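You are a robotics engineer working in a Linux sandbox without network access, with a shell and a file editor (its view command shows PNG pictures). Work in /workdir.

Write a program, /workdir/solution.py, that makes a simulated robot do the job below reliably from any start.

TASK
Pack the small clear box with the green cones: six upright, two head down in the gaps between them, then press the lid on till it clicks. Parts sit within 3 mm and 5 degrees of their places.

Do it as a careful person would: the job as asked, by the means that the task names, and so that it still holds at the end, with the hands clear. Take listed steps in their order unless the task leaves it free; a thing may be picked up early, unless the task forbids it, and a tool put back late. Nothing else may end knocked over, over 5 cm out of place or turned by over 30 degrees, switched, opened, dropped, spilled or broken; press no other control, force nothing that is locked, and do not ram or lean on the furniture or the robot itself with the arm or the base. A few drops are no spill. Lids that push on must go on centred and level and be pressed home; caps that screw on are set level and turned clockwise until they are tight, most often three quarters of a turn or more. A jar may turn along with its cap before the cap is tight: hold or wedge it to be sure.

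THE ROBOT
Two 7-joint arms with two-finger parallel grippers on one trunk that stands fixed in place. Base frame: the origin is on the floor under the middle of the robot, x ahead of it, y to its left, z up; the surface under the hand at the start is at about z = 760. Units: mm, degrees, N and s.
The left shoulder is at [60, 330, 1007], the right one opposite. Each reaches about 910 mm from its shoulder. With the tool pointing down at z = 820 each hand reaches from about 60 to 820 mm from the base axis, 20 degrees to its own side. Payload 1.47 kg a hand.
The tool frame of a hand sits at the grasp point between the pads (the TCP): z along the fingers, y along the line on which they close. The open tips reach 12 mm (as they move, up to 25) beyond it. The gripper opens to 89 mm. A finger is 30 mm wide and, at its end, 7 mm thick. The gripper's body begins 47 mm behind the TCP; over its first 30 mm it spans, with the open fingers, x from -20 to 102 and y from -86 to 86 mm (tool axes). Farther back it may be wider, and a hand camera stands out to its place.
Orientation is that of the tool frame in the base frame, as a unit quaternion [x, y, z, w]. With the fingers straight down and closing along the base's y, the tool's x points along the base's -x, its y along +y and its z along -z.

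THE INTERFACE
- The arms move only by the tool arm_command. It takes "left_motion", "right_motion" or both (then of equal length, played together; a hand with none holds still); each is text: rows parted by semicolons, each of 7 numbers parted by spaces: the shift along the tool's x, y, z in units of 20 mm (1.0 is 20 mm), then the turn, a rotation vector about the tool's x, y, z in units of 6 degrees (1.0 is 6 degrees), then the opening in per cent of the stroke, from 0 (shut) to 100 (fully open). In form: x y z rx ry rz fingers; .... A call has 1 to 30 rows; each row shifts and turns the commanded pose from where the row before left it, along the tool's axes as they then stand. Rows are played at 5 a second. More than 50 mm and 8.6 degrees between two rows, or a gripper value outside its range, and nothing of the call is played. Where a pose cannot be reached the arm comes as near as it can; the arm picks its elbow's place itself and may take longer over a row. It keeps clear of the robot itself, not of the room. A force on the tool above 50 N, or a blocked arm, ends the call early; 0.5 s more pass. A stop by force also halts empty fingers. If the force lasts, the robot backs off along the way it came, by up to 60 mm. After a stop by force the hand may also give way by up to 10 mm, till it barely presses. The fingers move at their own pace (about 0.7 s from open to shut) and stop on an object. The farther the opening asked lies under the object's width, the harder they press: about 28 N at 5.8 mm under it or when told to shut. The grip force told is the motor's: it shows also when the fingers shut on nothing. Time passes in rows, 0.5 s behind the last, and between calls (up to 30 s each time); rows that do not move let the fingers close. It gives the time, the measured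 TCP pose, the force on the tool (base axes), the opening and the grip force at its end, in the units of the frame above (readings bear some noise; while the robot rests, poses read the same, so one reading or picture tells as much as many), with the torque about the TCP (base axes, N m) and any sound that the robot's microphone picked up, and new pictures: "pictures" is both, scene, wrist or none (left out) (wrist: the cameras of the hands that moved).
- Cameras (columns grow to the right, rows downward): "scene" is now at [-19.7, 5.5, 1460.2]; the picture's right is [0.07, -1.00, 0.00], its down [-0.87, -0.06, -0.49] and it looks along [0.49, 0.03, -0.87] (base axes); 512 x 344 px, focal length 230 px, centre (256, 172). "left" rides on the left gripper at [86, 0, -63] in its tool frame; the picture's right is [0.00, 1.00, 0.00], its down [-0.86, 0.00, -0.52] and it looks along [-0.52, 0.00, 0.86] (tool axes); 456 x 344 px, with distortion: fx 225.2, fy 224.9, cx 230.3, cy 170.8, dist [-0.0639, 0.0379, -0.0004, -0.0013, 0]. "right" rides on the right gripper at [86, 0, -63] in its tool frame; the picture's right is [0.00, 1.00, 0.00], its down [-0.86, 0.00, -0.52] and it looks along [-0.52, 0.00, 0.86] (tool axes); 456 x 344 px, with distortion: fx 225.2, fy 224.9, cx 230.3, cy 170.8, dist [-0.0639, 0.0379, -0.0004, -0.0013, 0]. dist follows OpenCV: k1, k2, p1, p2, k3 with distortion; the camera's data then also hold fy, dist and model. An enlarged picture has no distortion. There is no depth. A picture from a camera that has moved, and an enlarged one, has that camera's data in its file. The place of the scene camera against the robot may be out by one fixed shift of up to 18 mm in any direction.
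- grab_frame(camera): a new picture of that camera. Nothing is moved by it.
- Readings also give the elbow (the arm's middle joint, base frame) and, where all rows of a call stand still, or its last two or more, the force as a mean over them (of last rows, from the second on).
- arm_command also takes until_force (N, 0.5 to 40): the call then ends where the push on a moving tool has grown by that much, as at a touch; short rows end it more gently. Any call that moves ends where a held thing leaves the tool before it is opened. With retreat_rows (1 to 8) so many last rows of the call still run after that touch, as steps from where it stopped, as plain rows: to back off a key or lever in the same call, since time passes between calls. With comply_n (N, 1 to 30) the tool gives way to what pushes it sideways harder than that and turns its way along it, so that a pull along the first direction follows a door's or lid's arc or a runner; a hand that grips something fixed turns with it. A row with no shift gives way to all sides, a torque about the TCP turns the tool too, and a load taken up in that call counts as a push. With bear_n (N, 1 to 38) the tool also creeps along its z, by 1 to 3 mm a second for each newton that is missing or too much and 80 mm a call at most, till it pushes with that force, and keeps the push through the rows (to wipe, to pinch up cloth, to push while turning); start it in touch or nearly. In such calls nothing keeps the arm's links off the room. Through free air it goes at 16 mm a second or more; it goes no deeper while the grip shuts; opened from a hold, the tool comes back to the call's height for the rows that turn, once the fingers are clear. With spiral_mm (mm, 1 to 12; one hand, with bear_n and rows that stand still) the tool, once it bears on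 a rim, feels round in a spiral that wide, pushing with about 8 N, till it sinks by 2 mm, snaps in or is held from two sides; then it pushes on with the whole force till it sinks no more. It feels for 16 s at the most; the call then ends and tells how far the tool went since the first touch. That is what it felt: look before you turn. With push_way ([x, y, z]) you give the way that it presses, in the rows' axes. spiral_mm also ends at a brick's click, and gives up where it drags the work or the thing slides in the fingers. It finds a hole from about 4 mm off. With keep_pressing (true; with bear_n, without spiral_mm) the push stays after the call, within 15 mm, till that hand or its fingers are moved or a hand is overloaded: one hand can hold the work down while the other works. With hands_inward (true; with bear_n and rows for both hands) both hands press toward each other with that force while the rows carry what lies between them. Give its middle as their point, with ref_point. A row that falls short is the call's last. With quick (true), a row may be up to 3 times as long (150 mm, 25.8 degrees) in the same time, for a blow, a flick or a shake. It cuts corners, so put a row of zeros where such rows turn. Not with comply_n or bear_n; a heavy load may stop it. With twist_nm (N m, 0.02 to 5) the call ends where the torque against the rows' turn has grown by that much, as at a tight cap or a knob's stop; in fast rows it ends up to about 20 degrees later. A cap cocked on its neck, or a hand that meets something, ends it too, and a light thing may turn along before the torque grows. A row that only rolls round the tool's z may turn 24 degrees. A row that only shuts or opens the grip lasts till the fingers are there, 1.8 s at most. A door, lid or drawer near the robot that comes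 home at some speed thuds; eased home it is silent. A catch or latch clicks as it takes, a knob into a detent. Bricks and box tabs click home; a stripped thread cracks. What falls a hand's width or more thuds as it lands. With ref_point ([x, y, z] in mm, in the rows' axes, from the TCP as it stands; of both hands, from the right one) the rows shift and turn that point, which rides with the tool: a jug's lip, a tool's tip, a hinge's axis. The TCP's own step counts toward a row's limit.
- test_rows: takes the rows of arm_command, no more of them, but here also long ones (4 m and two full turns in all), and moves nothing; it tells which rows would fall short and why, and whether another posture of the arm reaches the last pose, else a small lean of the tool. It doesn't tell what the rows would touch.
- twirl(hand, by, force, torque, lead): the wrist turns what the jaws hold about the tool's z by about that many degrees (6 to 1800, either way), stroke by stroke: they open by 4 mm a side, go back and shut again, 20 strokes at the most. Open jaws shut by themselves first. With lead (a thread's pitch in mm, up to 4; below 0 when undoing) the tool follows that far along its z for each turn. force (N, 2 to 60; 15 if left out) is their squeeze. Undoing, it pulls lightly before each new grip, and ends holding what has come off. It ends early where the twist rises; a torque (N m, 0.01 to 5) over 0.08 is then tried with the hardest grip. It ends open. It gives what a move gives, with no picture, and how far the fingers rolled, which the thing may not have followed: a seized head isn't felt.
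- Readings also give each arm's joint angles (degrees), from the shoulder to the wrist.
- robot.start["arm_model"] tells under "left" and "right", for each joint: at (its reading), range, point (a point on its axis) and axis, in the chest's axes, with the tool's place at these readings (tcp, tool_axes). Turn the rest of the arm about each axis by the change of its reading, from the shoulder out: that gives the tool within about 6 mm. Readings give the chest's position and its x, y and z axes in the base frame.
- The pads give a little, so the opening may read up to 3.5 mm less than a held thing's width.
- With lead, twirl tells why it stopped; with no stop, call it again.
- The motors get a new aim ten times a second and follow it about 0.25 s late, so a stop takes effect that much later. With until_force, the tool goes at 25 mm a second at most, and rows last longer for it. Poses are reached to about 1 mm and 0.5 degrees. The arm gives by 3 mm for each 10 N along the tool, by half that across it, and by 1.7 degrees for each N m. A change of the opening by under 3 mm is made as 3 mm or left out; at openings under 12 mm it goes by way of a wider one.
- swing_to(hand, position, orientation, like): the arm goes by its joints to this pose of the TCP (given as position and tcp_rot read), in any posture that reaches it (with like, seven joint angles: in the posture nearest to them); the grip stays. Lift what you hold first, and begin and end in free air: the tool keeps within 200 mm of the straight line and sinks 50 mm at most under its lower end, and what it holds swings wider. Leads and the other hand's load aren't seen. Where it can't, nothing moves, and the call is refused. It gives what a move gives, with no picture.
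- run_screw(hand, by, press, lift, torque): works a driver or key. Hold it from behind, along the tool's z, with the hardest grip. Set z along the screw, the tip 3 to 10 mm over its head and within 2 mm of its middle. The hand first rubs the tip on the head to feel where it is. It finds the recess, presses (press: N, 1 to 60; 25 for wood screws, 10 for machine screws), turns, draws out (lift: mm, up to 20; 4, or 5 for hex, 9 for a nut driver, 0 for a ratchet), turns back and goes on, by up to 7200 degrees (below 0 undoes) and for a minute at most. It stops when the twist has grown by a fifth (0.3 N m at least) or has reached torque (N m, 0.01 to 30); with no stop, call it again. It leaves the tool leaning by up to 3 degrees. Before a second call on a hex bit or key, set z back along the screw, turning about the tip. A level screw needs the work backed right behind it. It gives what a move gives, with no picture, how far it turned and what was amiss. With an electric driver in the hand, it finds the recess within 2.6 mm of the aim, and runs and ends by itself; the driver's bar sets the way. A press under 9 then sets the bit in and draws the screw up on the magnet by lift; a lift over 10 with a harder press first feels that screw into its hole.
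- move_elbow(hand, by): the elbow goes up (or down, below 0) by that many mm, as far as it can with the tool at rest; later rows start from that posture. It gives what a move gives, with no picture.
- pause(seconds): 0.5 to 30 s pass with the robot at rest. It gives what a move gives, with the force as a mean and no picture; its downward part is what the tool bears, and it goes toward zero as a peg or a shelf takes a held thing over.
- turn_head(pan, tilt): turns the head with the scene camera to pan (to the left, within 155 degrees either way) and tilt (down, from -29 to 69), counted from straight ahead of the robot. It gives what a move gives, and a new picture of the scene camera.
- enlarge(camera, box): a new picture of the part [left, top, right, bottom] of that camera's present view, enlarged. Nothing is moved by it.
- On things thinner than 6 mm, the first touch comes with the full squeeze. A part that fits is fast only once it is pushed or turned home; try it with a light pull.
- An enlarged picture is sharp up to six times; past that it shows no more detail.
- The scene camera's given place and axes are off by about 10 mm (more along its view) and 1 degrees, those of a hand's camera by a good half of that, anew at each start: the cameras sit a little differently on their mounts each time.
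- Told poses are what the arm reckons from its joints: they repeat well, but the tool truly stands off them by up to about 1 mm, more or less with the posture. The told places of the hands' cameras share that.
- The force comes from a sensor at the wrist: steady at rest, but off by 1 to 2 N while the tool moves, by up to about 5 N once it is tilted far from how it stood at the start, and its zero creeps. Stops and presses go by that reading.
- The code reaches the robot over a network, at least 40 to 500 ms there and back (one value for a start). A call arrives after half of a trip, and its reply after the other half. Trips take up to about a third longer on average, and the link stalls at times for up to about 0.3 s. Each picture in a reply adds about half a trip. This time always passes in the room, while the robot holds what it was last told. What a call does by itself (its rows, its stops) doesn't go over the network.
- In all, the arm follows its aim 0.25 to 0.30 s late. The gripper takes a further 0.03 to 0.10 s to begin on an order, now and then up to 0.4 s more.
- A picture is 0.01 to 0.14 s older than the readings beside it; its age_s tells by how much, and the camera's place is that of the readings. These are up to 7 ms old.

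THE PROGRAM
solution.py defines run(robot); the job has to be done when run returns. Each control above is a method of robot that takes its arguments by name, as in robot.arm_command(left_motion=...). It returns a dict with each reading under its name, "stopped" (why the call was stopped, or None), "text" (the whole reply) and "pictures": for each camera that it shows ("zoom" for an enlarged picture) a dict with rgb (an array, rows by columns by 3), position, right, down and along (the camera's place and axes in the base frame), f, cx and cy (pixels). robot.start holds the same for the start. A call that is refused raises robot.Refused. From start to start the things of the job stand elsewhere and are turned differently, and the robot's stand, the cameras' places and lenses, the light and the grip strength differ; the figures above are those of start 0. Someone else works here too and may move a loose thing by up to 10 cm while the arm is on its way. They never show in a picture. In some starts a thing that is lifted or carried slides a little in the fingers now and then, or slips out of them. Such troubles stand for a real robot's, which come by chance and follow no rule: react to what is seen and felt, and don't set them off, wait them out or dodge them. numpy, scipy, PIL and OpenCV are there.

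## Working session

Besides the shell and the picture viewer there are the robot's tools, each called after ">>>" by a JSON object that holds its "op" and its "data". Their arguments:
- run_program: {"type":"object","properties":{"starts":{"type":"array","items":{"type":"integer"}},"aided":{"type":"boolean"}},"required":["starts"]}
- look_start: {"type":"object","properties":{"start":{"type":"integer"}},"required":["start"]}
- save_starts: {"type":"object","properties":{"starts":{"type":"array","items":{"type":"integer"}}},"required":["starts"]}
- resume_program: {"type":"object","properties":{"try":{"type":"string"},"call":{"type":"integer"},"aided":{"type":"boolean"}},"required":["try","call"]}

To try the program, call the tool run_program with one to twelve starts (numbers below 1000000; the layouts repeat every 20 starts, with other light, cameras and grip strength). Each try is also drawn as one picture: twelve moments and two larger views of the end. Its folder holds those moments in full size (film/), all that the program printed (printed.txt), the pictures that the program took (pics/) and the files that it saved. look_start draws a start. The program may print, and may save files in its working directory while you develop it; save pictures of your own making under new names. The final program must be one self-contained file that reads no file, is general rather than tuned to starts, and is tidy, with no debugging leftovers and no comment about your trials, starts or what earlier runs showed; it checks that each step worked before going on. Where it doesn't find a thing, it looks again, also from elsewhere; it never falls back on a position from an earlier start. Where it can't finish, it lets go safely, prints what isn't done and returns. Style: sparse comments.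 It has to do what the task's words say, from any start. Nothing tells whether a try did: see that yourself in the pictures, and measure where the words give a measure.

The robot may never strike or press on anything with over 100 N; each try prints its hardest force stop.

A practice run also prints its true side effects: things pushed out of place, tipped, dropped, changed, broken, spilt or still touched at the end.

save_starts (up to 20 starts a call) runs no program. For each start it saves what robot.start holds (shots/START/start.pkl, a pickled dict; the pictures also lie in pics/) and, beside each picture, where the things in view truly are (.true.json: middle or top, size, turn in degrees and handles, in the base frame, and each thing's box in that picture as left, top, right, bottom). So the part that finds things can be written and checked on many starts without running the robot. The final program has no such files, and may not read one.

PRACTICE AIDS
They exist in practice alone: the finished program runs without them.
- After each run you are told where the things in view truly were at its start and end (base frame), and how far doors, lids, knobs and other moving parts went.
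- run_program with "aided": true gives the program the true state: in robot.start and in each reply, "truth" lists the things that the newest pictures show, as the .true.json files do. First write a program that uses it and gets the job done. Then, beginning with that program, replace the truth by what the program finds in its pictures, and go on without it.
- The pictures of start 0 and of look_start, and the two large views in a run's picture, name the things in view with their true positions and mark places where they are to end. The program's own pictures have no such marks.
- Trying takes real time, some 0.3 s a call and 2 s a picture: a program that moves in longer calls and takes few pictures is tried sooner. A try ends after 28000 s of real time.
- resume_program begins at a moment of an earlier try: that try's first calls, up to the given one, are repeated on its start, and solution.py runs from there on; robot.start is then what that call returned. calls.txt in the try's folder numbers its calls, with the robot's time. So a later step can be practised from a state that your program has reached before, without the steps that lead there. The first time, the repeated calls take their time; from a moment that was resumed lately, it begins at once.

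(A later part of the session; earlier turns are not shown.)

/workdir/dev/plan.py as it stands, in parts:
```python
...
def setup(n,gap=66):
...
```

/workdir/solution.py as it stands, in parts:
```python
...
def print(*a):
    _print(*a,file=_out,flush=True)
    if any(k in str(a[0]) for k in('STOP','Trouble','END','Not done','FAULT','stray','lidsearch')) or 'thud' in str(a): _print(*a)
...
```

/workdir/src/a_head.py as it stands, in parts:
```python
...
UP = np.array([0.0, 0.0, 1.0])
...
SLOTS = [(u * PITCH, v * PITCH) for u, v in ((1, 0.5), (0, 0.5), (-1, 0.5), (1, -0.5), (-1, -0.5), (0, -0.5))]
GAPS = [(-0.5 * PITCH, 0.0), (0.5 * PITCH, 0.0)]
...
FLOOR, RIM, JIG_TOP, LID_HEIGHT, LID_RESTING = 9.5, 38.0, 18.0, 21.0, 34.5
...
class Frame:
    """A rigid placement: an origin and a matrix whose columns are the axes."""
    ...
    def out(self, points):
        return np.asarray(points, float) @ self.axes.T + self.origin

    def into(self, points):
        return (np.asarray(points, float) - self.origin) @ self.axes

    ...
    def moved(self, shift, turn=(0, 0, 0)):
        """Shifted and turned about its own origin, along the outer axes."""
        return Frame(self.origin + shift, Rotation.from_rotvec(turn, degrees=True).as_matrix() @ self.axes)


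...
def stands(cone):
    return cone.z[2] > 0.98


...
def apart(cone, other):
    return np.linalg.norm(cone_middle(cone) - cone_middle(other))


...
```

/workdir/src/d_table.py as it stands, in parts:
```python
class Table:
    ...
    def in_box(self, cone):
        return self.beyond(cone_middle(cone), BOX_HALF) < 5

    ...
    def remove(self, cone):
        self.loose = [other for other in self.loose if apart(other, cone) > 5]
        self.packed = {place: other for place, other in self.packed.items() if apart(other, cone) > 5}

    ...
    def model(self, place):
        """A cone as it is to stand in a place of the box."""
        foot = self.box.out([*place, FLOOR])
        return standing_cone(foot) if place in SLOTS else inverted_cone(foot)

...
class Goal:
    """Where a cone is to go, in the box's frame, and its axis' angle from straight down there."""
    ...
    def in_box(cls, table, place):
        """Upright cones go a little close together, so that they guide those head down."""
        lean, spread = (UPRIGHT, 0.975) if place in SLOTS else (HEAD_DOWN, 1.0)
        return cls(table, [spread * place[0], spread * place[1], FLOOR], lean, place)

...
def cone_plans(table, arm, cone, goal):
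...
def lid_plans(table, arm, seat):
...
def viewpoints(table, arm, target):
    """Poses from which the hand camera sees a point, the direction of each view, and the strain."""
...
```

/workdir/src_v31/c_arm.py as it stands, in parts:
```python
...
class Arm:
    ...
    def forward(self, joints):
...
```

```bash
cd /workdir && head -12 runs/036_start112/report.txt | cut -c1-200; sed -n 58,85p runs/036_start112/calls.txt; cat > dev/probe9.py <<'P'
def run(robot):
    print(robot.start['text'][:520])
    r=robot.arm_command(left_motion='0 0 0 0 0 0 26; 0 0 0 0 0 0 26'); print(r['text'][:520])
    r=robot.arm_command(left_motion='0 0 -0.5 0 0 0 26; 0 0 -0.5 0 0 0 26'); print(r['text'][:520])
P
cp dev/probe9.py solution.py
```

```text
[37 45s p15] move [-91.   -6.3  20. ] tilt 0 -> [22.4 11.2  9.5] 180.0 left [14.5 10. ] [-0.5 10. ] w 10.5/23.5 cost 1.2
[45 65s p17] load w10.1/28N moved [0.1 0.3 0.3] lean 0.3 ag 0.81 truth-est [-0.1 -0.3 -1.2] tilt 1 est 1
[47 67s p18] load w10.1/28N moved [-0.1  0.   0.1] lean 0.3 ag 0.84 truth-est [ 0.1  0.3 -1.1] tilt 1 est 1
[50 73s p18] put False [ 0.3 -0.7  0.1  0.  -0.1  0. ] fall 0.0 pose left [-0.5  9.3]
Trouble: the left arm did not get through: out of reach
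Trouble: the left arm did not get through: out of reach
Trouble: the left arm did not get through: out of reach
Trouble: the left arm did not get through: out of reach
Trouble: the left arm did not get through: out of reach
Trouble: the left arm did not get through: out of reach
Trouble: the left arm did not get through: out of reach
Trouble: the left arm did not get through: out of reach
58 82.1 s arm_command
59 83.0 s arm_command
60 84.0 s arm_command
61 85.4 s arm_command
62 86.4 s arm_command
63 87.7 s arm_command
64 88.7 s arm_command
65 90.2 s arm_command
66 91.3 s arm_command
67 92.2 s arm_command
68 93.2 s arm_command
69 94.1 s arm_command
70 95.2 s arm_command
71 96.1 s arm_command
72 97.2 s arm_command
73 98.1 s arm_command
74 99.2 s arm_command
75 100.0 s arm_command
76 101.1 s arm_command
77 102.1 s arm_command
78 103.2 s arm_command
79 104.2 s arm_command
80 105.3 s arm_command
81 106.1 s arm_command
82 106.3 s test_rows
83 113.0 s arm_command
84 114.0 s swing_to
85 114.1 s grab_frame
```

>>> {"op": "resume_program", "data": {"try": "036_start112", "call": 54}}

```text
start 112: the program ran to its end; ended at 78 s after 2 calls; force stops 0; side effects: none; picture: runs/037_start112/film.png
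truly, at the start (base frame, mm): green incense cone middle [550.0, -32.0, 780.0], turned 124.0 degrees; green incense cone middle [538.0, 56.0, 780.0], turned 116.0 degrees; green incense cone middle [592.0, 35.0, 780.0], turned 169.0 degrees; green incense cone middle [603.0, 129.0, 780.0], turned -111.0 degrees; green incense cone middle [665.0, 110.0, 780.0], turned -117.0 degrees; green incense cone middle [678.0, 191.0, 780.0], turned -47.0 degrees; green incense cone middle [606.0, -118.0, 767.0], turned 113.0 degrees; green incense cone middle [660.0, -114.0, 767.0], turned 93.0 degrees; raised clear lid middle [744.0, -77.0, 770.0], turned -62.0 degrees; small clear box middle [696.0, 24.0, 783.0], turned -75.0 degrees
truly, at the end (base frame, mm): green incense cone middle [550.0, -32.0, 780.0], turned 124.0 degrees; green incense cone middle [538.0, 56.0, 780.0], turned 116.0 degrees; green incense cone middle [592.0, 35.0, 780.0], turned 169.0 degrees; green incense cone middle [603.0, 129.0, 780.0], turned -111.0 degrees; green incense cone middle [712.0, 4.0, 790.0], turned -131.0 degrees; green incense cone middle [678.0, 191.0, 780.0], turned -47.0 degrees; green incense cone middle [606.0, -118.0, 767.0], turned 113.0 degrees; green incense cone middle [660.0, -114.0, 767.0], turned 93.0 degrees; raised clear lid middle [744.0, -77.0, 770.0], turned -62.0 degrees; small clear box middle [696.0, 24.0, 783.0], turned -75.0 degrees; packing leaflet middle [860.0, 70.0, 893.0], turned -75.0 degrees
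every row is in reach
time_s: 77.1
left_position: [713.5, 3.7, 871.5]
left_tcp_rot: [0.003, 0.997, 0.0, 0.082]
left_contact_force: [-0.1, 0.1, 0.0]
left_mean force: [-0.01, 0.03, -0.04]
left_ft_torque: [-0.01, -0.01, 0.0]
left_gripper_width: 22.6
left_grip_force: 0.0
left_joint angles: [22.2, 55.3, 11.4, 52.5, -15.0, 65.1, -146.9]
left_elbow: [306.0, 218.0, 1131.8]
right_position: [299.7, -379.7, 1050.4]
right_tcp_rot: [0.175, 0.985, 0.0, 0.002]
right_contact_force: [0.0, -0.2, -0.2]
right_mean force: [-0.06, -0.18, 0.07]
right_ft_torqu
time_s: 78.2
left_position: [710.3, 4.1, 892.1]
left_tcp_rot: [0.004, 0.997, -0.001, 0.082]
left_contact_force: [-0.1, 0.0, 0.1]
left_ft_torque: [-0.01, -0.01, -0.01]
left_gripper_width: 22.6
left_grip_force: 0.0
left_joint angles: [22.2, 53.5, 11.6, 52.3, -14.9, 67.0, -147.0]
left_elbow: [302.2, 220.0, 1140.1]
right_position: [299.7, -379.7, 1050.4]
right_tcp_rot: [0.175, 0.985, 0.0, 0.002]
right_contact_force: [0.0, -0.2, 0.1]
right_ft_torque: [0.03, 0.0, 0.0]
right_gripper_width: 88.9
right_grip_force: 0.1
right
```

```bash
cd /workdir && sed -n 48,57p runs/036_start112/calls.txt
```

```text
48 68.5 s arm_command
49 70.6 s arm_command
50 72.7 s arm_command
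51 73.9 s arm_command
52 75.4 s arm_command
53 75.7 s test_rows
54 75.9 s test_rows
55 78.8 s arm_command
56 79.9 s arm_command
57 81.0 s arm_command
```

```bash
cd /workdir && cat > dev/probe9.py <<'P'
def run(robot):
    def show(r): print(' | '.join(l for l in r['text'].split('\n') if l.startswith('left') and 'force' not in l and 'torque' not in l and 'width' not in l))
    show(robot.start)
    for m in ('0 0 0 0 0 0 26; 0 0 0 0 0 0 26','0 0 -0.5 0 0 0 26; 0 0 -0.5 0 0 0 26','1 0 0 0 0 0 26; 1 0 0 0 0 0 26','1 0 0 0 0 0 26; 1 0 0 0 0 0 26'):
        show(robot.arm_command(left_motion=m))
P
cp dev/probe9.py solution.py
```

```text
(no output)
```

>>> {"op": "resume_program", "data": {"try": "036_start112", "call": 55}}

```text
start 112: the program ran to its end; ended at 84 s after 4 calls; force stops 0; side effects: none; picture: runs/038_start112/film.png
truly, at the start (base frame, mm): green incense cone middle [550.0, -32.0, 780.0], turned 124.0 degrees; green incense cone middle [538.0, 56.0, 780.0], turned 116.0 degrees; green incense cone middle [592.0, 35.0, 780.0], turned 169.0 degrees; green incense cone middle [603.0, 129.0, 780.0], turned -111.0 degrees; green incense cone middle [665.0, 110.0, 780.0], turned -117.0 degrees; green incense cone middle [678.0, 191.0, 780.0], turned -47.0 degrees; green incense cone middle [606.0, -118.0, 767.0], turned 113.0 degrees; green incense cone middle [660.0, -114.0, 767.0], turned 93.0 degrees; raised clear lid middle [744.0, -77.0, 770.0], turned -62.0 degrees; small clear box middle [696.0, 24.0, 783.0], turned -75.0 degrees
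truly, at the end (base frame, mm): green incense cone middle [550.0, -32.0, 780.0], turned 124.0 degrees; green incense cone middle [712.0, 4.0, 790.0], turned -131.0 degrees; green incense cone middle [606.0, -118.0, 767.0], turned 113.0 degrees; green incense cone middle [660.0, -114.0, 767.0], turned 93.0 degrees; raised clear lid middle [744.0, -77.0, 770.0], turned -62.0 degrees; small clear box middle [696.0, 24.0, 783.0], turned -75.0 degrees; packing leaflet middle [860.0, 70.0, 893.0], turned -75.0 degrees
left_position: [709.4, 29.3, 864.1] | left_tcp_rot: [-0.261, 0.965, -0.004, -0.003] | left_joint angles: [23.0, 68.6, 6.6, 26.8, -5.6, 84.8, -123.8] | left_elbow: [326.0, 210.0, 1064.8] | left hand out of reach, approached as far as the arm can: row 6 (row 6: the arm is stretched; short by 2.0 mm and 4.0 degrees) | left joints allow a turn about the tool's z of: [50.0, -300.0]
left_position: [709.4, 29.4, 863.9] | left_tcp_rot: [-0.261, 0.965, -0.004, -0.003] | left_joint angles: [23.0, 68.6, 6.7, 26.8, -5.6, 84.8, -123.8] | left_elbow: [326.0, 210.0, 1064.8] | left joints allow a turn about the tool's z of: [50.0, -300.0]
left_position: [708.2, 30.2, 883.1] | left_tcp_rot: [-0.261, 0.965, -0.005, -0.002] | left_joint angles: [23.5, 69.7, 6.0, 21.7, -5.0, 88.5, -124.1] | left_elbow: [326.0, 208.1, 1060.1] | left joints allow a turn about the tool's z of: [0.0, 0.0]
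left_position: [676.2, 9.1, 883.9] | left_tcp_rot: [-0.262, 0.965, -0.004, -0.007] | left_joint angles: [27.3, 82.7, 2.2, -3.2, -1.3, 100.7, -122.4] | left_elbow: [323.0, 192.2, 992.0] | left joints allow a turn about the tool's z of: [50.0, -290.0]
left_position: [676.2, 9.1, 883.8] | left_tcp_rot: [-0.262, 0.965, -0.004, -0.007] | left_joint angles: [27.3, 82.7, 2.2, -3.2, -1.3, 100.7, -122.4] | left_elbow: [323.0, 192.2, 992.0] | left hand out of reach, approached as far as the arm can: row 1 (row 1: joint 4 at its end (1 is at the shoulder); short by 21.0 mm and 0.0 degrees) | left joints allow a turn about the tool's z of: [50.0, -290.0]
```

```bash
cd /workdir/dev && cat > t74.py <<'P'
from plan import *
T,arms=setup(12); a=arms[0]
print(a.joint_points,a.joint_axes,a.limits.T,sep='\n'); print(a.model_tool.into(a.joint_points))
for j in ([23.0, 68.6, 6.6, 26.8, -5.6, 84.8, -123.8],[22.2, 55.3, 11.4, 52.5, -15.0, 65.1, -146.9],[23.5, 69.7, 6.0, 21.7, -5.0, 88.5, -124.1],[27.3, 82.7, 2.2, -3.2, -1.3, 100.7, -122.4],[27,70,2,10,0,90,-120],[27,70,2,40,0,90,-120],[27,70,2,32,0,90,-120],[27,70,2,32,0,30,-120],[27,70,40,32,60,60,-120]):
    tcp,axes,_=a.forward(np.array([j],float)); F=Frame(tcp[0],axes[0])
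    print(j[3],[round(float(np.linalg.norm(F.out([0,0,-d])-a.joint_points[1])),1) for d in (200,250,300,np.linalg.norm(a.model_tool.into(a.joint_points[5])))])
P
python t74.py
```

```text
[[  59.97  329.91 1006.8 ]
 [  59.97  329.91 1006.8 ]
 [  11.15  470.   1259.5 ]
 [  55.65  450.11 1279.1 ]
 [ 350.27  259.34 1271.6 ]
 [ 350.27  259.34 1271.6 ]
 [ 410.78  213.24 1174.5 ]]
[[ 0.    0.   -1.  ]
 [ 0.94  0.33  0.  ]
 [ 0.17 -0.48 -0.86]
 [ 0.5   0.79 -0.34]
 [-0.77  0.59  0.23]
 [ 0.61  0.79  0.  ]
 [-0.   -0.    1.  ]]
[[-175. -116. -175.   -3. -175.  -95. -175.]
 [ 175.  118.  175.  181.  175.  178.  175.]]
[[ 350.87  116.62   17.85]
 [ 350.87  116.62   17.85]
 [ 399.41  257.02 -234.74]
 [ 354.9   237.12 -254.32]
 [  60.38   46.2  -246.8 ]
 [  60.38   46.2  -246.8 ]
 [  -0.02   -0.04 -149.7 ]]
26.8 [718.2, 724.0, 733.1, 725.2]
52.5 [704.1, 703.0, 705.5, 703.2]
21.7 [717.3, 724.1, 734.2, 725.5]
-3.2 [699.9, 707.3, 718.1, 708.9]
10 [716.7, 720.5, 727.8, 721.5]
40 [699.9, 714.3, 731.8, 717.0]
32 [709.0, 720.6, 735.5, 722.9]
32 [734.4, 702.2, 672.1, 697.0]
32 [732.2, 715.0, 700.9, 712.4]
```

```bash
cd /workdir/dev && cat plan2.py | head -40; cat > plan5.py <<'P'
from plan import *
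def one(n):
    T,arms=setup(n); out=[]
    def j4(a,poses):
        return np.max(a.stretch(np.array(poses))) if hasattr(a,'stretch') else 0
    def best(f):
        pl=[p for a in arms for p in f(a)]
        for p in pl: p.cost+=4*(p.arm is arms[1])
        return min(pl,key=lambda p:p.cost,default=None)
    def say(b): out.append('-' if b is None else b.arm.side[0]+'%.0f(%d/%d)'%(b.cost,b.pick[4],b.put[4]))
    for p in SLOTS+GAPS:
        cs=sorted([c for c in T.loose if stands(c)==(p in SLOTS)],key=lambda c:apart(c,T.model((0,0))))
        if cs:
            say(best(lambda a:cone_plans(T,a,cs[0],Goal.in_box(T,p)))); T.remove(cs[0])
        T.packed[p]=T.model(p)
    if T.lid is not None: say(best(lambda a:lid_plans(T,a,T.box.moved(UP*LID_RESTING))))
    P,S,st=viewpoints(T,arms[0],T.box.out(UP*RIM)); sl=np.degrees(np.arccos(-S[:,2]))
    return f'{n} {T.box.origin[:2]} '+' '.join(out)+f' views {len(P)} steep {(sl<12).sum()} {(sl<21).sum()}'
with Pool(2) as p: print('\n'.join(p.map(one,[6,8,11,12,14,15])))
P
python plan5.py
```

```text
import sys; sys.path.insert(0,'/workdir/dev')
from plan import *
for n in (0,4,6,11,15):
    T,arms=setup(n); a=arms[0]; out=[]
    for p in SLOTS:
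        c=min([c for c in T.loose if stands(c)],key=lambda c:apart(c,T.model((0,0)))); g=Goal.in_box(T,p)
        pl=cone_plans(T,a,c,g); b=min(pl,key=lambda p:p.cost+turning(p.pick,a.aim),default=None)
        out.append('-' if b is None else '%.1f(%d,%d>%d w%.1f f%.1f)'%(b.cost,*b.pick[3:5],wrap(b.put[3]-T.box.yaw),b.width,b.put[2]-g.pose_for(b.held,b.put[3])[2]))
        T.remove(c); T.packed[p]=T.model(p); a.aim=b.put
    print(n,' '.join(out))
6 [667.  14.] l1(-10/-10) l1(0/0) l0(0/0) l0(0/0) l0(0/0) l1(0/0) l7(-40/40) l7(-40/40) l3(-28/-28) views 128 steep 36 68
8 [672.  15.] l1(-10/-10) l1(0/0) l0(0/0) l1(0/0) l0(0/0) l1(0/0) l7(-40/40) l8(-55/25) l3(-28/-28) views 128 steep 36 68
11 [678.  59.] l1(10/10) l0(0/0) l0(0/0) l0(0/0) l0(0/0) l1(0/0) l8(-40/40) l9(-55/25) l6(-36/-36) views 135 steep 41 76
12 [696.  24.] l1(-10/-10) l1(-10/-10) l1(-10/-10) l1(-10/-10) l0(0/0) l1(0/0) l9(-40/40) l8(-55/25) l3(-28/-28) views 113 steep 36 60
14 [663.  34.] l1(10/10) l0(0/0) l0(0/0) l0(0/0) l0(0/0) l1(0/0) l8(-40/40) l10(-30/50) l3(-28/-28) views 138 steep 42 78
15 [637.  76.] l0(0/0) l0(0/0) l0(0/0) l0(0/0) l0(0/0) l1(0/0) l8(-40/40) l10(-30/50) l3(-28/-28) views 161 steep 50 88
```

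```bash
cd /workdir && cat build.sh && wc -l src/* && cat src/a_head.py src/c_arm.py
```

```text
#!/bin/sh
cd /workdir; python - "$@" <<'P'
import glob,sys,re
parts=[open(f).read().strip('\n') for f in sorted(glob.glob('src/[a-z]_*.py'))]
text='\n\n\n'.join(parts)+'\n'
if len(sys.argv)==1:
    text=re.sub(r'^ *self\.report\(.*\n','',text,flags=re.M).replace('\n    def report(self, *args):\n        pass\n','')
    assert 'report' not in text
for extra in sys.argv[1:]: text+=open(extra).read()
open('solution.py','w').write(text); compile(text,'solution.py','exec'); print(text.count('\n'),'lines; longest',max(map(len,text.split('\n'))))
P
  180 src/a_head.py
  481 src/b_view.py
  200 src/c_arm.py
  322 src/d_table.py
  670 src/e_job.py
 1853 total
"""Packs eight incense cones into the small clear box and snaps the lid on.

A hand pose is [x, y, z, yaw, tilt, roll]; at zero angles the fingers point down and the hand camera is on the
robot's side. Tilt turns the hand about the line on which the fingers close. Units: mm, degrees, N.
"""
from collections import Counter
from copy import copy

import cv2
import numpy as np
from scipy.ndimage import map_coordinates
from scipy.spatial import ConvexHull
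from scipy.spatial.transform import Rotation

UP = np.array([0.0, 0.0, 1.0])
FLIP = np.diag([-1.0, 1.0, -1.0])
STROKE = 88.8
TABLE = 760.0

CONE_LENGTH, BASE_RADIUS, TIP_RADIUS = 40.0, 10.4, 4.0
TAPER = np.degrees(np.arctan((BASE_RADIUS - TIP_RADIUS) / CONE_LENGTH))
PITCH = 23.0
SLOTS = [(u * PITCH, v * PITCH) for u, v in ((1, 0.5), (0, 0.5), (-1, 0.5), (1, -0.5), (-1, -0.5), (0, -0.5))]
GAPS = [(-0.5 * PITCH, 0.0), (0.5 * PITCH, 0.0)]

# Heights over the table and half sizes.
FLOOR, RIM, JIG_TOP, LID_HEIGHT, LID_RESTING = 9.5, 38.0, 18.0, 21.0, 34.5
BOX_HALF, JIG_HALF, LID_HALF = (38.0, 26.5), (53.0, 41.0), (40.0, 28.5)
LID_FALL = RIM + 0.5 - LID_RESTING
LEAFLET_GAP, LEAFLET_RISE, LEAFLET_HEIGHT = 62.0, 1.4, 275.0


class Trouble(Exception):
    """A step went wrong; a new look and another try may mend it."""


def unit(v):
    return np.asarray(v, float) / np.linalg.norm(v)


def wrap(angle, period=360.0):
    return (angle + period / 2) % period - period / 2


def heading(yaw):
    return np.array([np.cos(np.radians(yaw)), np.sin(np.radians(yaw)), 0.0])


def azimuth(v):
    return np.degrees(np.arctan2(v[1], v[0]))


def angle_between(a, b):
    return np.degrees(np.arccos(np.clip(unit(a) @ unit(b), -1, 1)))


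def attitude(pose):
    return Rotation.from_euler('ZYX', np.asarray(pose)[..., 3:] * [1, -1, 1], degrees=True).as_matrix() @ FLIP


def pose_at(point, tool_point, yaw, tilt, roll=0.0):
    """The hand pose that brings a point of the tool frame to a point of the base frame."""
    pose = np.array([0, 0, 0, yaw, tilt, roll], float)
    pose[:3] = point - attitude(pose) @ tool_point
    return pose


def pose_of(hand, near_yaw):
    angles = Rotation.from_matrix(hand.axes @ FLIP).as_euler('ZYX', degrees=True) * [1, -1, 1]
    angles[0] = near_yaw + wrap(angles[0] - near_yaw)
    return np.concatenate([hand.origin, angles])


def raised(pose, by):
    return pose + np.array([0, 0, by, 0, 0, 0.0])


def grid(xs, ys, zs):
    return np.stack(np.meshgrid(xs, ys, zs), -1).reshape(-1, 3).astype(float)


class Frame:
    """A rigid placement: an origin and a matrix whose columns are the axes."""

    def __init__(self, origin, axes):
        self.origin, self.axes = np.array(origin, float), np.array(axes, float)

    @classmethod
    def level(cls, origin, yaw):
        return cls(origin, np.column_stack([heading(yaw), heading(yaw + 90), UP]))

    @classmethod
    def along(cls, origin, z):
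        z = unit(z)
        x = unit(np.cross(UP if abs(z[2]) < 0.9 else [0, 1, 0], z))
        return cls(origin, np.column_stack([x, np.cross(z, x), z]))

    @classmethod
    def of_hand(cls, pose):
        return cls(pose[:3], attitude(pose))

    @property
    def yaw(self):
        return azimuth(self.axes[:, 0])

    @property
    def z(self):
        return self.axes[:, 2]

    def out(self, points):
        return np.asarray(points, float) @ self.axes.T + self.origin

    def into(self, points):
        return (np.asarray(points, float) - self.origin) @ self.axes

    def __mul__(self, inner):
        return Frame(self.out(inner.origin), self.axes @ inner.axes)

    def inverse(self):
        return Frame(-self.origin @ self.axes, self.axes.T)

    def moved(self, shift, turn=(0, 0, 0)):
        """Shifted and turned about its own origin, along the outer axes."""
        return Frame(self.origin + shift, Rotation.from_rotvec(turn, degrees=True).as_matrix() @ self.axes)


# A cone is a Frame with its origin in the middle of the wide end and z towards the tip.

def cone_radius(station):
    return BASE_RADIUS + (TIP_RADIUS - BASE_RADIUS) * station / CONE_LENGTH


def cone_middle(cone):
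    return cone.out([0, 0, CONE_LENGTH / 2])


def standing_cone(foot):
    return Frame.along(foot, UP)


def inverted_cone(foot):
    return Frame.along(foot + UP * CONE_LENGTH, -UP)


def lying_cone(spot, yaw):
    """A cone on its side with its middle over the spot and its tip towards yaw."""
    cos, sin = np.cos(np.radians(TAPER)), np.sin(np.radians(TAPER))
    axis = heading(yaw) * cos - UP * sin
    return Frame.along(spot + UP * cone_radius(CONE_LENGTH / 2) * cos - axis * CONE_LENGTH / 2, axis)


def stands(cone):
    return cone.z[2] > 0.98


def on_its_head(cone):
    return cone.z[2] < -0.98


def apart(cone, other):
    return np.linalg.norm(cone_middle(cone) - cone_middle(other))


def ring(radius, z, count=32):
    a = np.linspace(0, 2 * np.pi, count, endpoint=False)
    return np.column_stack([radius * np.cos(a), radius * np.sin(a), np.full(count, z)])


def rounded(half, corner, z):
    arc = np.radians(np.linspace(0, 90, 7))
    quarter = np.column_stack([half[0] - corner + corner * np.cos(arc), half[1] - corner + corner * np.sin(arc)])
    flat = np.vstack([quarter * [x, y] for x in (1, -1) for y in (1, -1)])
    return np.column_stack([flat, np.full(len(flat), z)])


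CONE_SHELL = np.vstack([ring(r, z) for r, z in ((9.2, 0), (10.35, 1.1), (7.45, 20), (4.4, 38.2), (3.3, 40))])
CONE_SKIN = np.vstack([ring(cone_radius(z), z, 16) for z in np.linspace(0, CONE_LENGTH, 21)])
LID_SHELL = np.vstack([rounded((39.6, 28.4), 11.0, 0), rounded((39.6, 28.4), 11.0, 3), rounded((35.8, 24.4), 7.2, 21)])
LID_LINE = rounded((34.85, 23.8), 6.3, 20.7)
RIM_LINE = rounded((37.35, 25.85), 8.5, RIM)
UPRIGHT_POSTURE = [0.0, -47.0, 0.0, 141.0, 0.0, 88.0, -165.0]


def finger_reach(opening):
    """How far the finger tips stand beyond the TCP."""
    return np.interp(opening, [0, 18, 36, 53, 71, 89], [24.9, 25.3, 24.5, 22.3, 18.5, 12.3])


def hand_shape(narrow, wide):
    """Points on the hand while its opening stays in a range, and the sideways room that each one needs."""
    tip = max(finger_reach(narrow), finger_reach(wide))
    across = np.linspace(-15, 15, 11)
    inner, outer = narrow / 2, wide / 2

    def both(low, high, count):
        ys = np.linspace(low, high, count)
        return np.concatenate([ys, -ys])

    parts = [(grid(across, both(inner, outer + 7, 5), [tip]), 1.0),
             (grid([-15, 15], both(inner, outer + 7, 5), tip - np.arange(3, 28, 3)), 1.0),
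             (grid(0.6 * across[::2], both(inner + 7, outer + 13.5, 4), [tip - 7.8]), 1.0),
             (grid([-9, 0, 9], both(inner + 7, outer + 13.5, 3), tip - np.array([11, 14, 18, 22])), 1.5),
             (grid([-19, 0, 19], both(inner + 5, outer + 22, 3), tip - np.array([32, 45])), 6.0),
             (grid([-20, 0, 20], both(10, outer + 42, 5), [-40, -55]), 8.0),
             (grid([-38, 0, 38], np.linspace(-54, 54, 5), [-60, -90, -120]), 14.0),
             (grid([70, 86, 103], [-14, 0, 14], [-45, -63, -82]), 10.0),
             (np.vstack([ring(60, z, 8) for z in (-160, -210, -260, -300)]), 25.0)]
    return np.vstack([p for p, _ in parts]), np.concatenate([np.full(len(p), room) for p, room in parts])


def finger_shapes(opening):
    tip, inner = finger_reach(opening), opening / 2
    blade = grid([-15, 14.5], [inner, inner + 7.5], [tip, tip - 60])
    knuckle = np.vstack([grid([-9, 9], [inner + 3, inner + 14], [tip - 7.8]),
                         grid([-19, 19], [inner + 3, inner + 22], [tip - 50])])
    return [shape * [1, side, 1] for shape in (blade, knuckle) for side in (1, -1)]


class Arm:
    def __init__(self, robot, side):
        self.robot, self.side = robot, side
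        start = robot.start
        model = start['arm_model'][side]
        chest = Frame(start['chest position'], np.transpose(start['chest axes']))
        self.model_joints = np.array(model['at'], float)
        self.model_tool = chest * Frame(model['tcp'], np.transpose(model['tool_axes']))
        self.limits = np.array(model['range'], float)
        self.joint_points = chest.out(model['point'])
        self.joint_axes = np.array([unit(chest.axes @ axis) for axis in model['axis']])
        self.sign = 1 if side == 'left' else -1
        self.parking = np.array([300.0, 380.0 * self.sign, 1050.0, 20.0 * self.sign, 0.0, 0.0])
        self.aim = np.zeros(6)
        self.read(start)
        self.aim, self.parked_joints = self.pose.copy(), self.joints
        self.opening = STROKE
        self.spread = 0.0                       # during a grip, the opening from before it
        self.load = self.load_shell = None      # the held thing in the tool frame, and its shape
        self.load_width, self.load_sure = 0.0, False
        self.drift = np.array([-0.4, 0.0])      # how far ahead and to the left of their aim its cones end
        self.heard = ''
        self.eye = Eye(robot, side)
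        self.mount = self.frame.inverse() * self.eye.whole.told
        self.calibrated = False

    def read(self, reply):
        axes = Rotation.from_quat(reply[self.side + '_tcp_rot']).as_matrix()
        self.pose = pose_of(Frame(reply[self.side + '_position'], axes), self.aim[3])
        self.joints = np.array(reply[self.side + '_joint angles'], float)
        self.force = np.array(reply[self.side + '_contact_force'], float)
        self.width = reply[self.side + '_gripper_width']
        self.squeeze = reply[self.side + '_grip_force']

    @property
    def frame(self):
        return Frame.of_hand(self.pose)

    def grips(self):
        return self.width > 3 and self.squeeze > 2.5

    def look(self, points):
        """A picture of the points, with the fingers masked; its hand is the tool frame at that moment."""
        view = self.eye.look(points, self.frame * self.mount)
        view.hand = view.told * self.mount.inverse()
        return view.without([view.hand.out(shape) for shape in finger_shapes(self.width)])

    def yaws(self, yaw, period=360.0):
        """The yaws equal to the given one, up to the period, that the wrist may be able to take."""
        return self.sign * np.arange((self.sign * yaw + 70) % period - 70, 345, period)

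    def forward(self, joints):
        count = len(joints)
        axes, shift = np.tile(np.eye(3), (count, 1, 1)), np.zeros((count, 3))
        points, ways = [], []
        for k, (point, way) in enumerate(zip(self.joint_points, self.joint_axes)):
            points.append(axes @ point + shift)
            ways.append(axes @ way)
            turn = Rotation.from_rotvec(np.outer(joints[:, k] - self.model_joints[k], way), degrees=True)
            axes = axes @ turn.as_matrix()
            shift = points[-1] - axes @ point
        tcp = axes @ self.model_tool.origin + shift
        jacobian = np.stack([np.hstack([np.cross(w, tcp - p) / 250, w]) for p, w in zip(points, ways)], -1)
        return tcp, axes @ self.model_tool.axes, jacobian

    def strain(self, poses):
        """How awkward each pose is for the arm: 0 at ease, infinite out of reach."""
        poses = np.atleast_2d(poses)
        joints = np.tile(self.parked_joints, (len(poses), 1))
        for share in np.minimum(np.arange(1, 37) / 26, 1):
            goal = self.parking + share * (poses - self.parking)
            tcp, axes, jacobian = self.forward(joints)
            turn = Rotation.from_matrix(attitude(goal) @ axes.transpose(0, 2, 1)).as_rotvec()
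            miss = np.hstack([(goal[:, :3] - tcp) / 250, turn])
            pull = np.radians(self.parked_joints - joints) * [0.1, 0.03, 0.1, 0, 0.03, 0, 0]
            across = jacobian.transpose(0, 2, 1)
            rest = miss[..., None] - jacobian @ pull[..., None]
            change = pull + (across @ np.linalg.solve(jacobian @ across + 0.002 * np.eye(6), rest))[..., 0]
            joints = np.clip(joints + np.clip(np.degrees(change), -20, 20), *self.limits.T)
        spare = np.minimum(joints - self.limits[:, 0], self.limits[:, 1] - joints)
        cost = np.sum((np.maximum(30 - spare, 0) / [12, 12, 12, 25, 12, 12, 12]) ** 2, 1)
        cost += (np.maximum(60 - joints[:, 3], 0) / 12) ** 2 + (np.maximum(20 - joints[:, 5], 0) / 30) ** 2
        return np.where((np.linalg.norm(miss, axis=1) < 0.008) & (joints[:, 3] > 32), cost, np.inf)

    def rows(self, way):
        rows, last = [], self.aim
        for pose in way:
            axes = attitude(last)
            turn = Rotation.from_matrix(axes.T @ attitude(pose)).as_rotvec(degrees=True)
            rows.append([*((pose[:3] - last[:3]) @ axes / 20), *(turn / 6), 100 * self.opening / STROKE])
            last = pose
        return {self.side + '_motion': '; '.join(' '.join(f'{x:.5f}' for x in row) for row in rows)}

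    def subdivide(self, path, step, turn):
        way, last = [], self.aim
        for pose in path:
            change = pose - last
            count = int(np.ceil(max(np.linalg.norm(change[:3]) / step, np.linalg.norm(change[3:]) / turn, 0.1)))
            way += [last + change * (k + 1) / count for k in range(count)]
            last = pose
        return way

    def reaches(self, *paths):
        poses = [path[k] for path in paths for k in np.unique(np.linspace(0, len(path) - 1, 5).round().astype(int))]
        try:
            return 'fall short' not in self.robot.test_rows(**self.rows(self.subdivide(poses, 500, 100)))['text']
        except self.robot.Refused:
            return False

    def move(self, path, step=45.0, touch=None, rest=0, bearing=False):
        """Moves through the poses; returns True where it was ended by a touch of the given force."""
        way = self.subdivide(path, step, 8.0)
        way += [way[-1]] * rest
        options = {'until_force': touch} if touch else {}
        while way:
            part, way = way[:30], way[30:]
            reply = self.robot.arm_command(**self.rows(part), **options)
            first, self.aim = self.aim, part[-1].copy()
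            self.read(reply)
            self.heard += ' ' + str(reply.get('heard') or '')
            why = reply['stopped'] or ''
            if self.load is not None and ('left the tool' in why or not self.grips()):
                self.aim = self.pose.copy()
                raise Trouble('the held thing left the fingers')
            if 'as much as was asked' in why:
                line = np.vstack([np.linspace(a, b, 40) for a, b in zip([first] + part, part)])
                self.aim = line[np.argmin(np.linalg.norm(line - self.pose, axis=1))]
                return True
            if why or 'out of reach' in reply['text']:
                self.aim = self.pose.copy()
                if 'left the tool' not in why:
                    raise Trouble(f'the {self.side} arm did not get through: {why or "out of reach"}')
                way = self.subdivide(part[np.argmin(np.linalg.norm(part - self.pose, axis=1)):], step, 8.0) + way
        if not bearing:
            far = np.linalg.norm(self.pose[:3] - self.aim[:3]) > 3
            self.aim += (self.pose - self.aim) * (1.0 if far else 0.2)
        return False

    def unwind(self):
        """Takes the parking pose with the elbow over the shoulder, from where the arm reaches best."""
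        turn = Rotation.from_matrix(attitude(self.parking)).as_quat()
        self.aim = self.parking.copy()
        try:
            self.read(self.robot.swing_to(hand=self.side, position=self.parking[:3].tolist(),
                                          orientation=turn.tolist(), like=UPRIGHT_POSTURE))
        except self.robot.Refused:
            pass
        self.aim, self.parked_joints = self.pose.copy(), self.joints

    def set_opening(self, opening):
        self.opening = min(opening, STROKE)
        self.move([self.aim], rest=1, bearing=True)

    def lower(self, goal, touch=3.0, last=12.0, step=2.0):
        """Goes straight down, taking the arm's play out on the way; returns True on a touch."""
        if self.aim[2] - goal[2] > last + 4:
            if self.move([raised(goal, last)], step=5, touch=touch):
                return True
            goal = goal + 0.7 * (self.aim - self.pose) * [1, 1, 1, 0, 0, 0]
        return self.move([goal], step=step, touch=touch)
```

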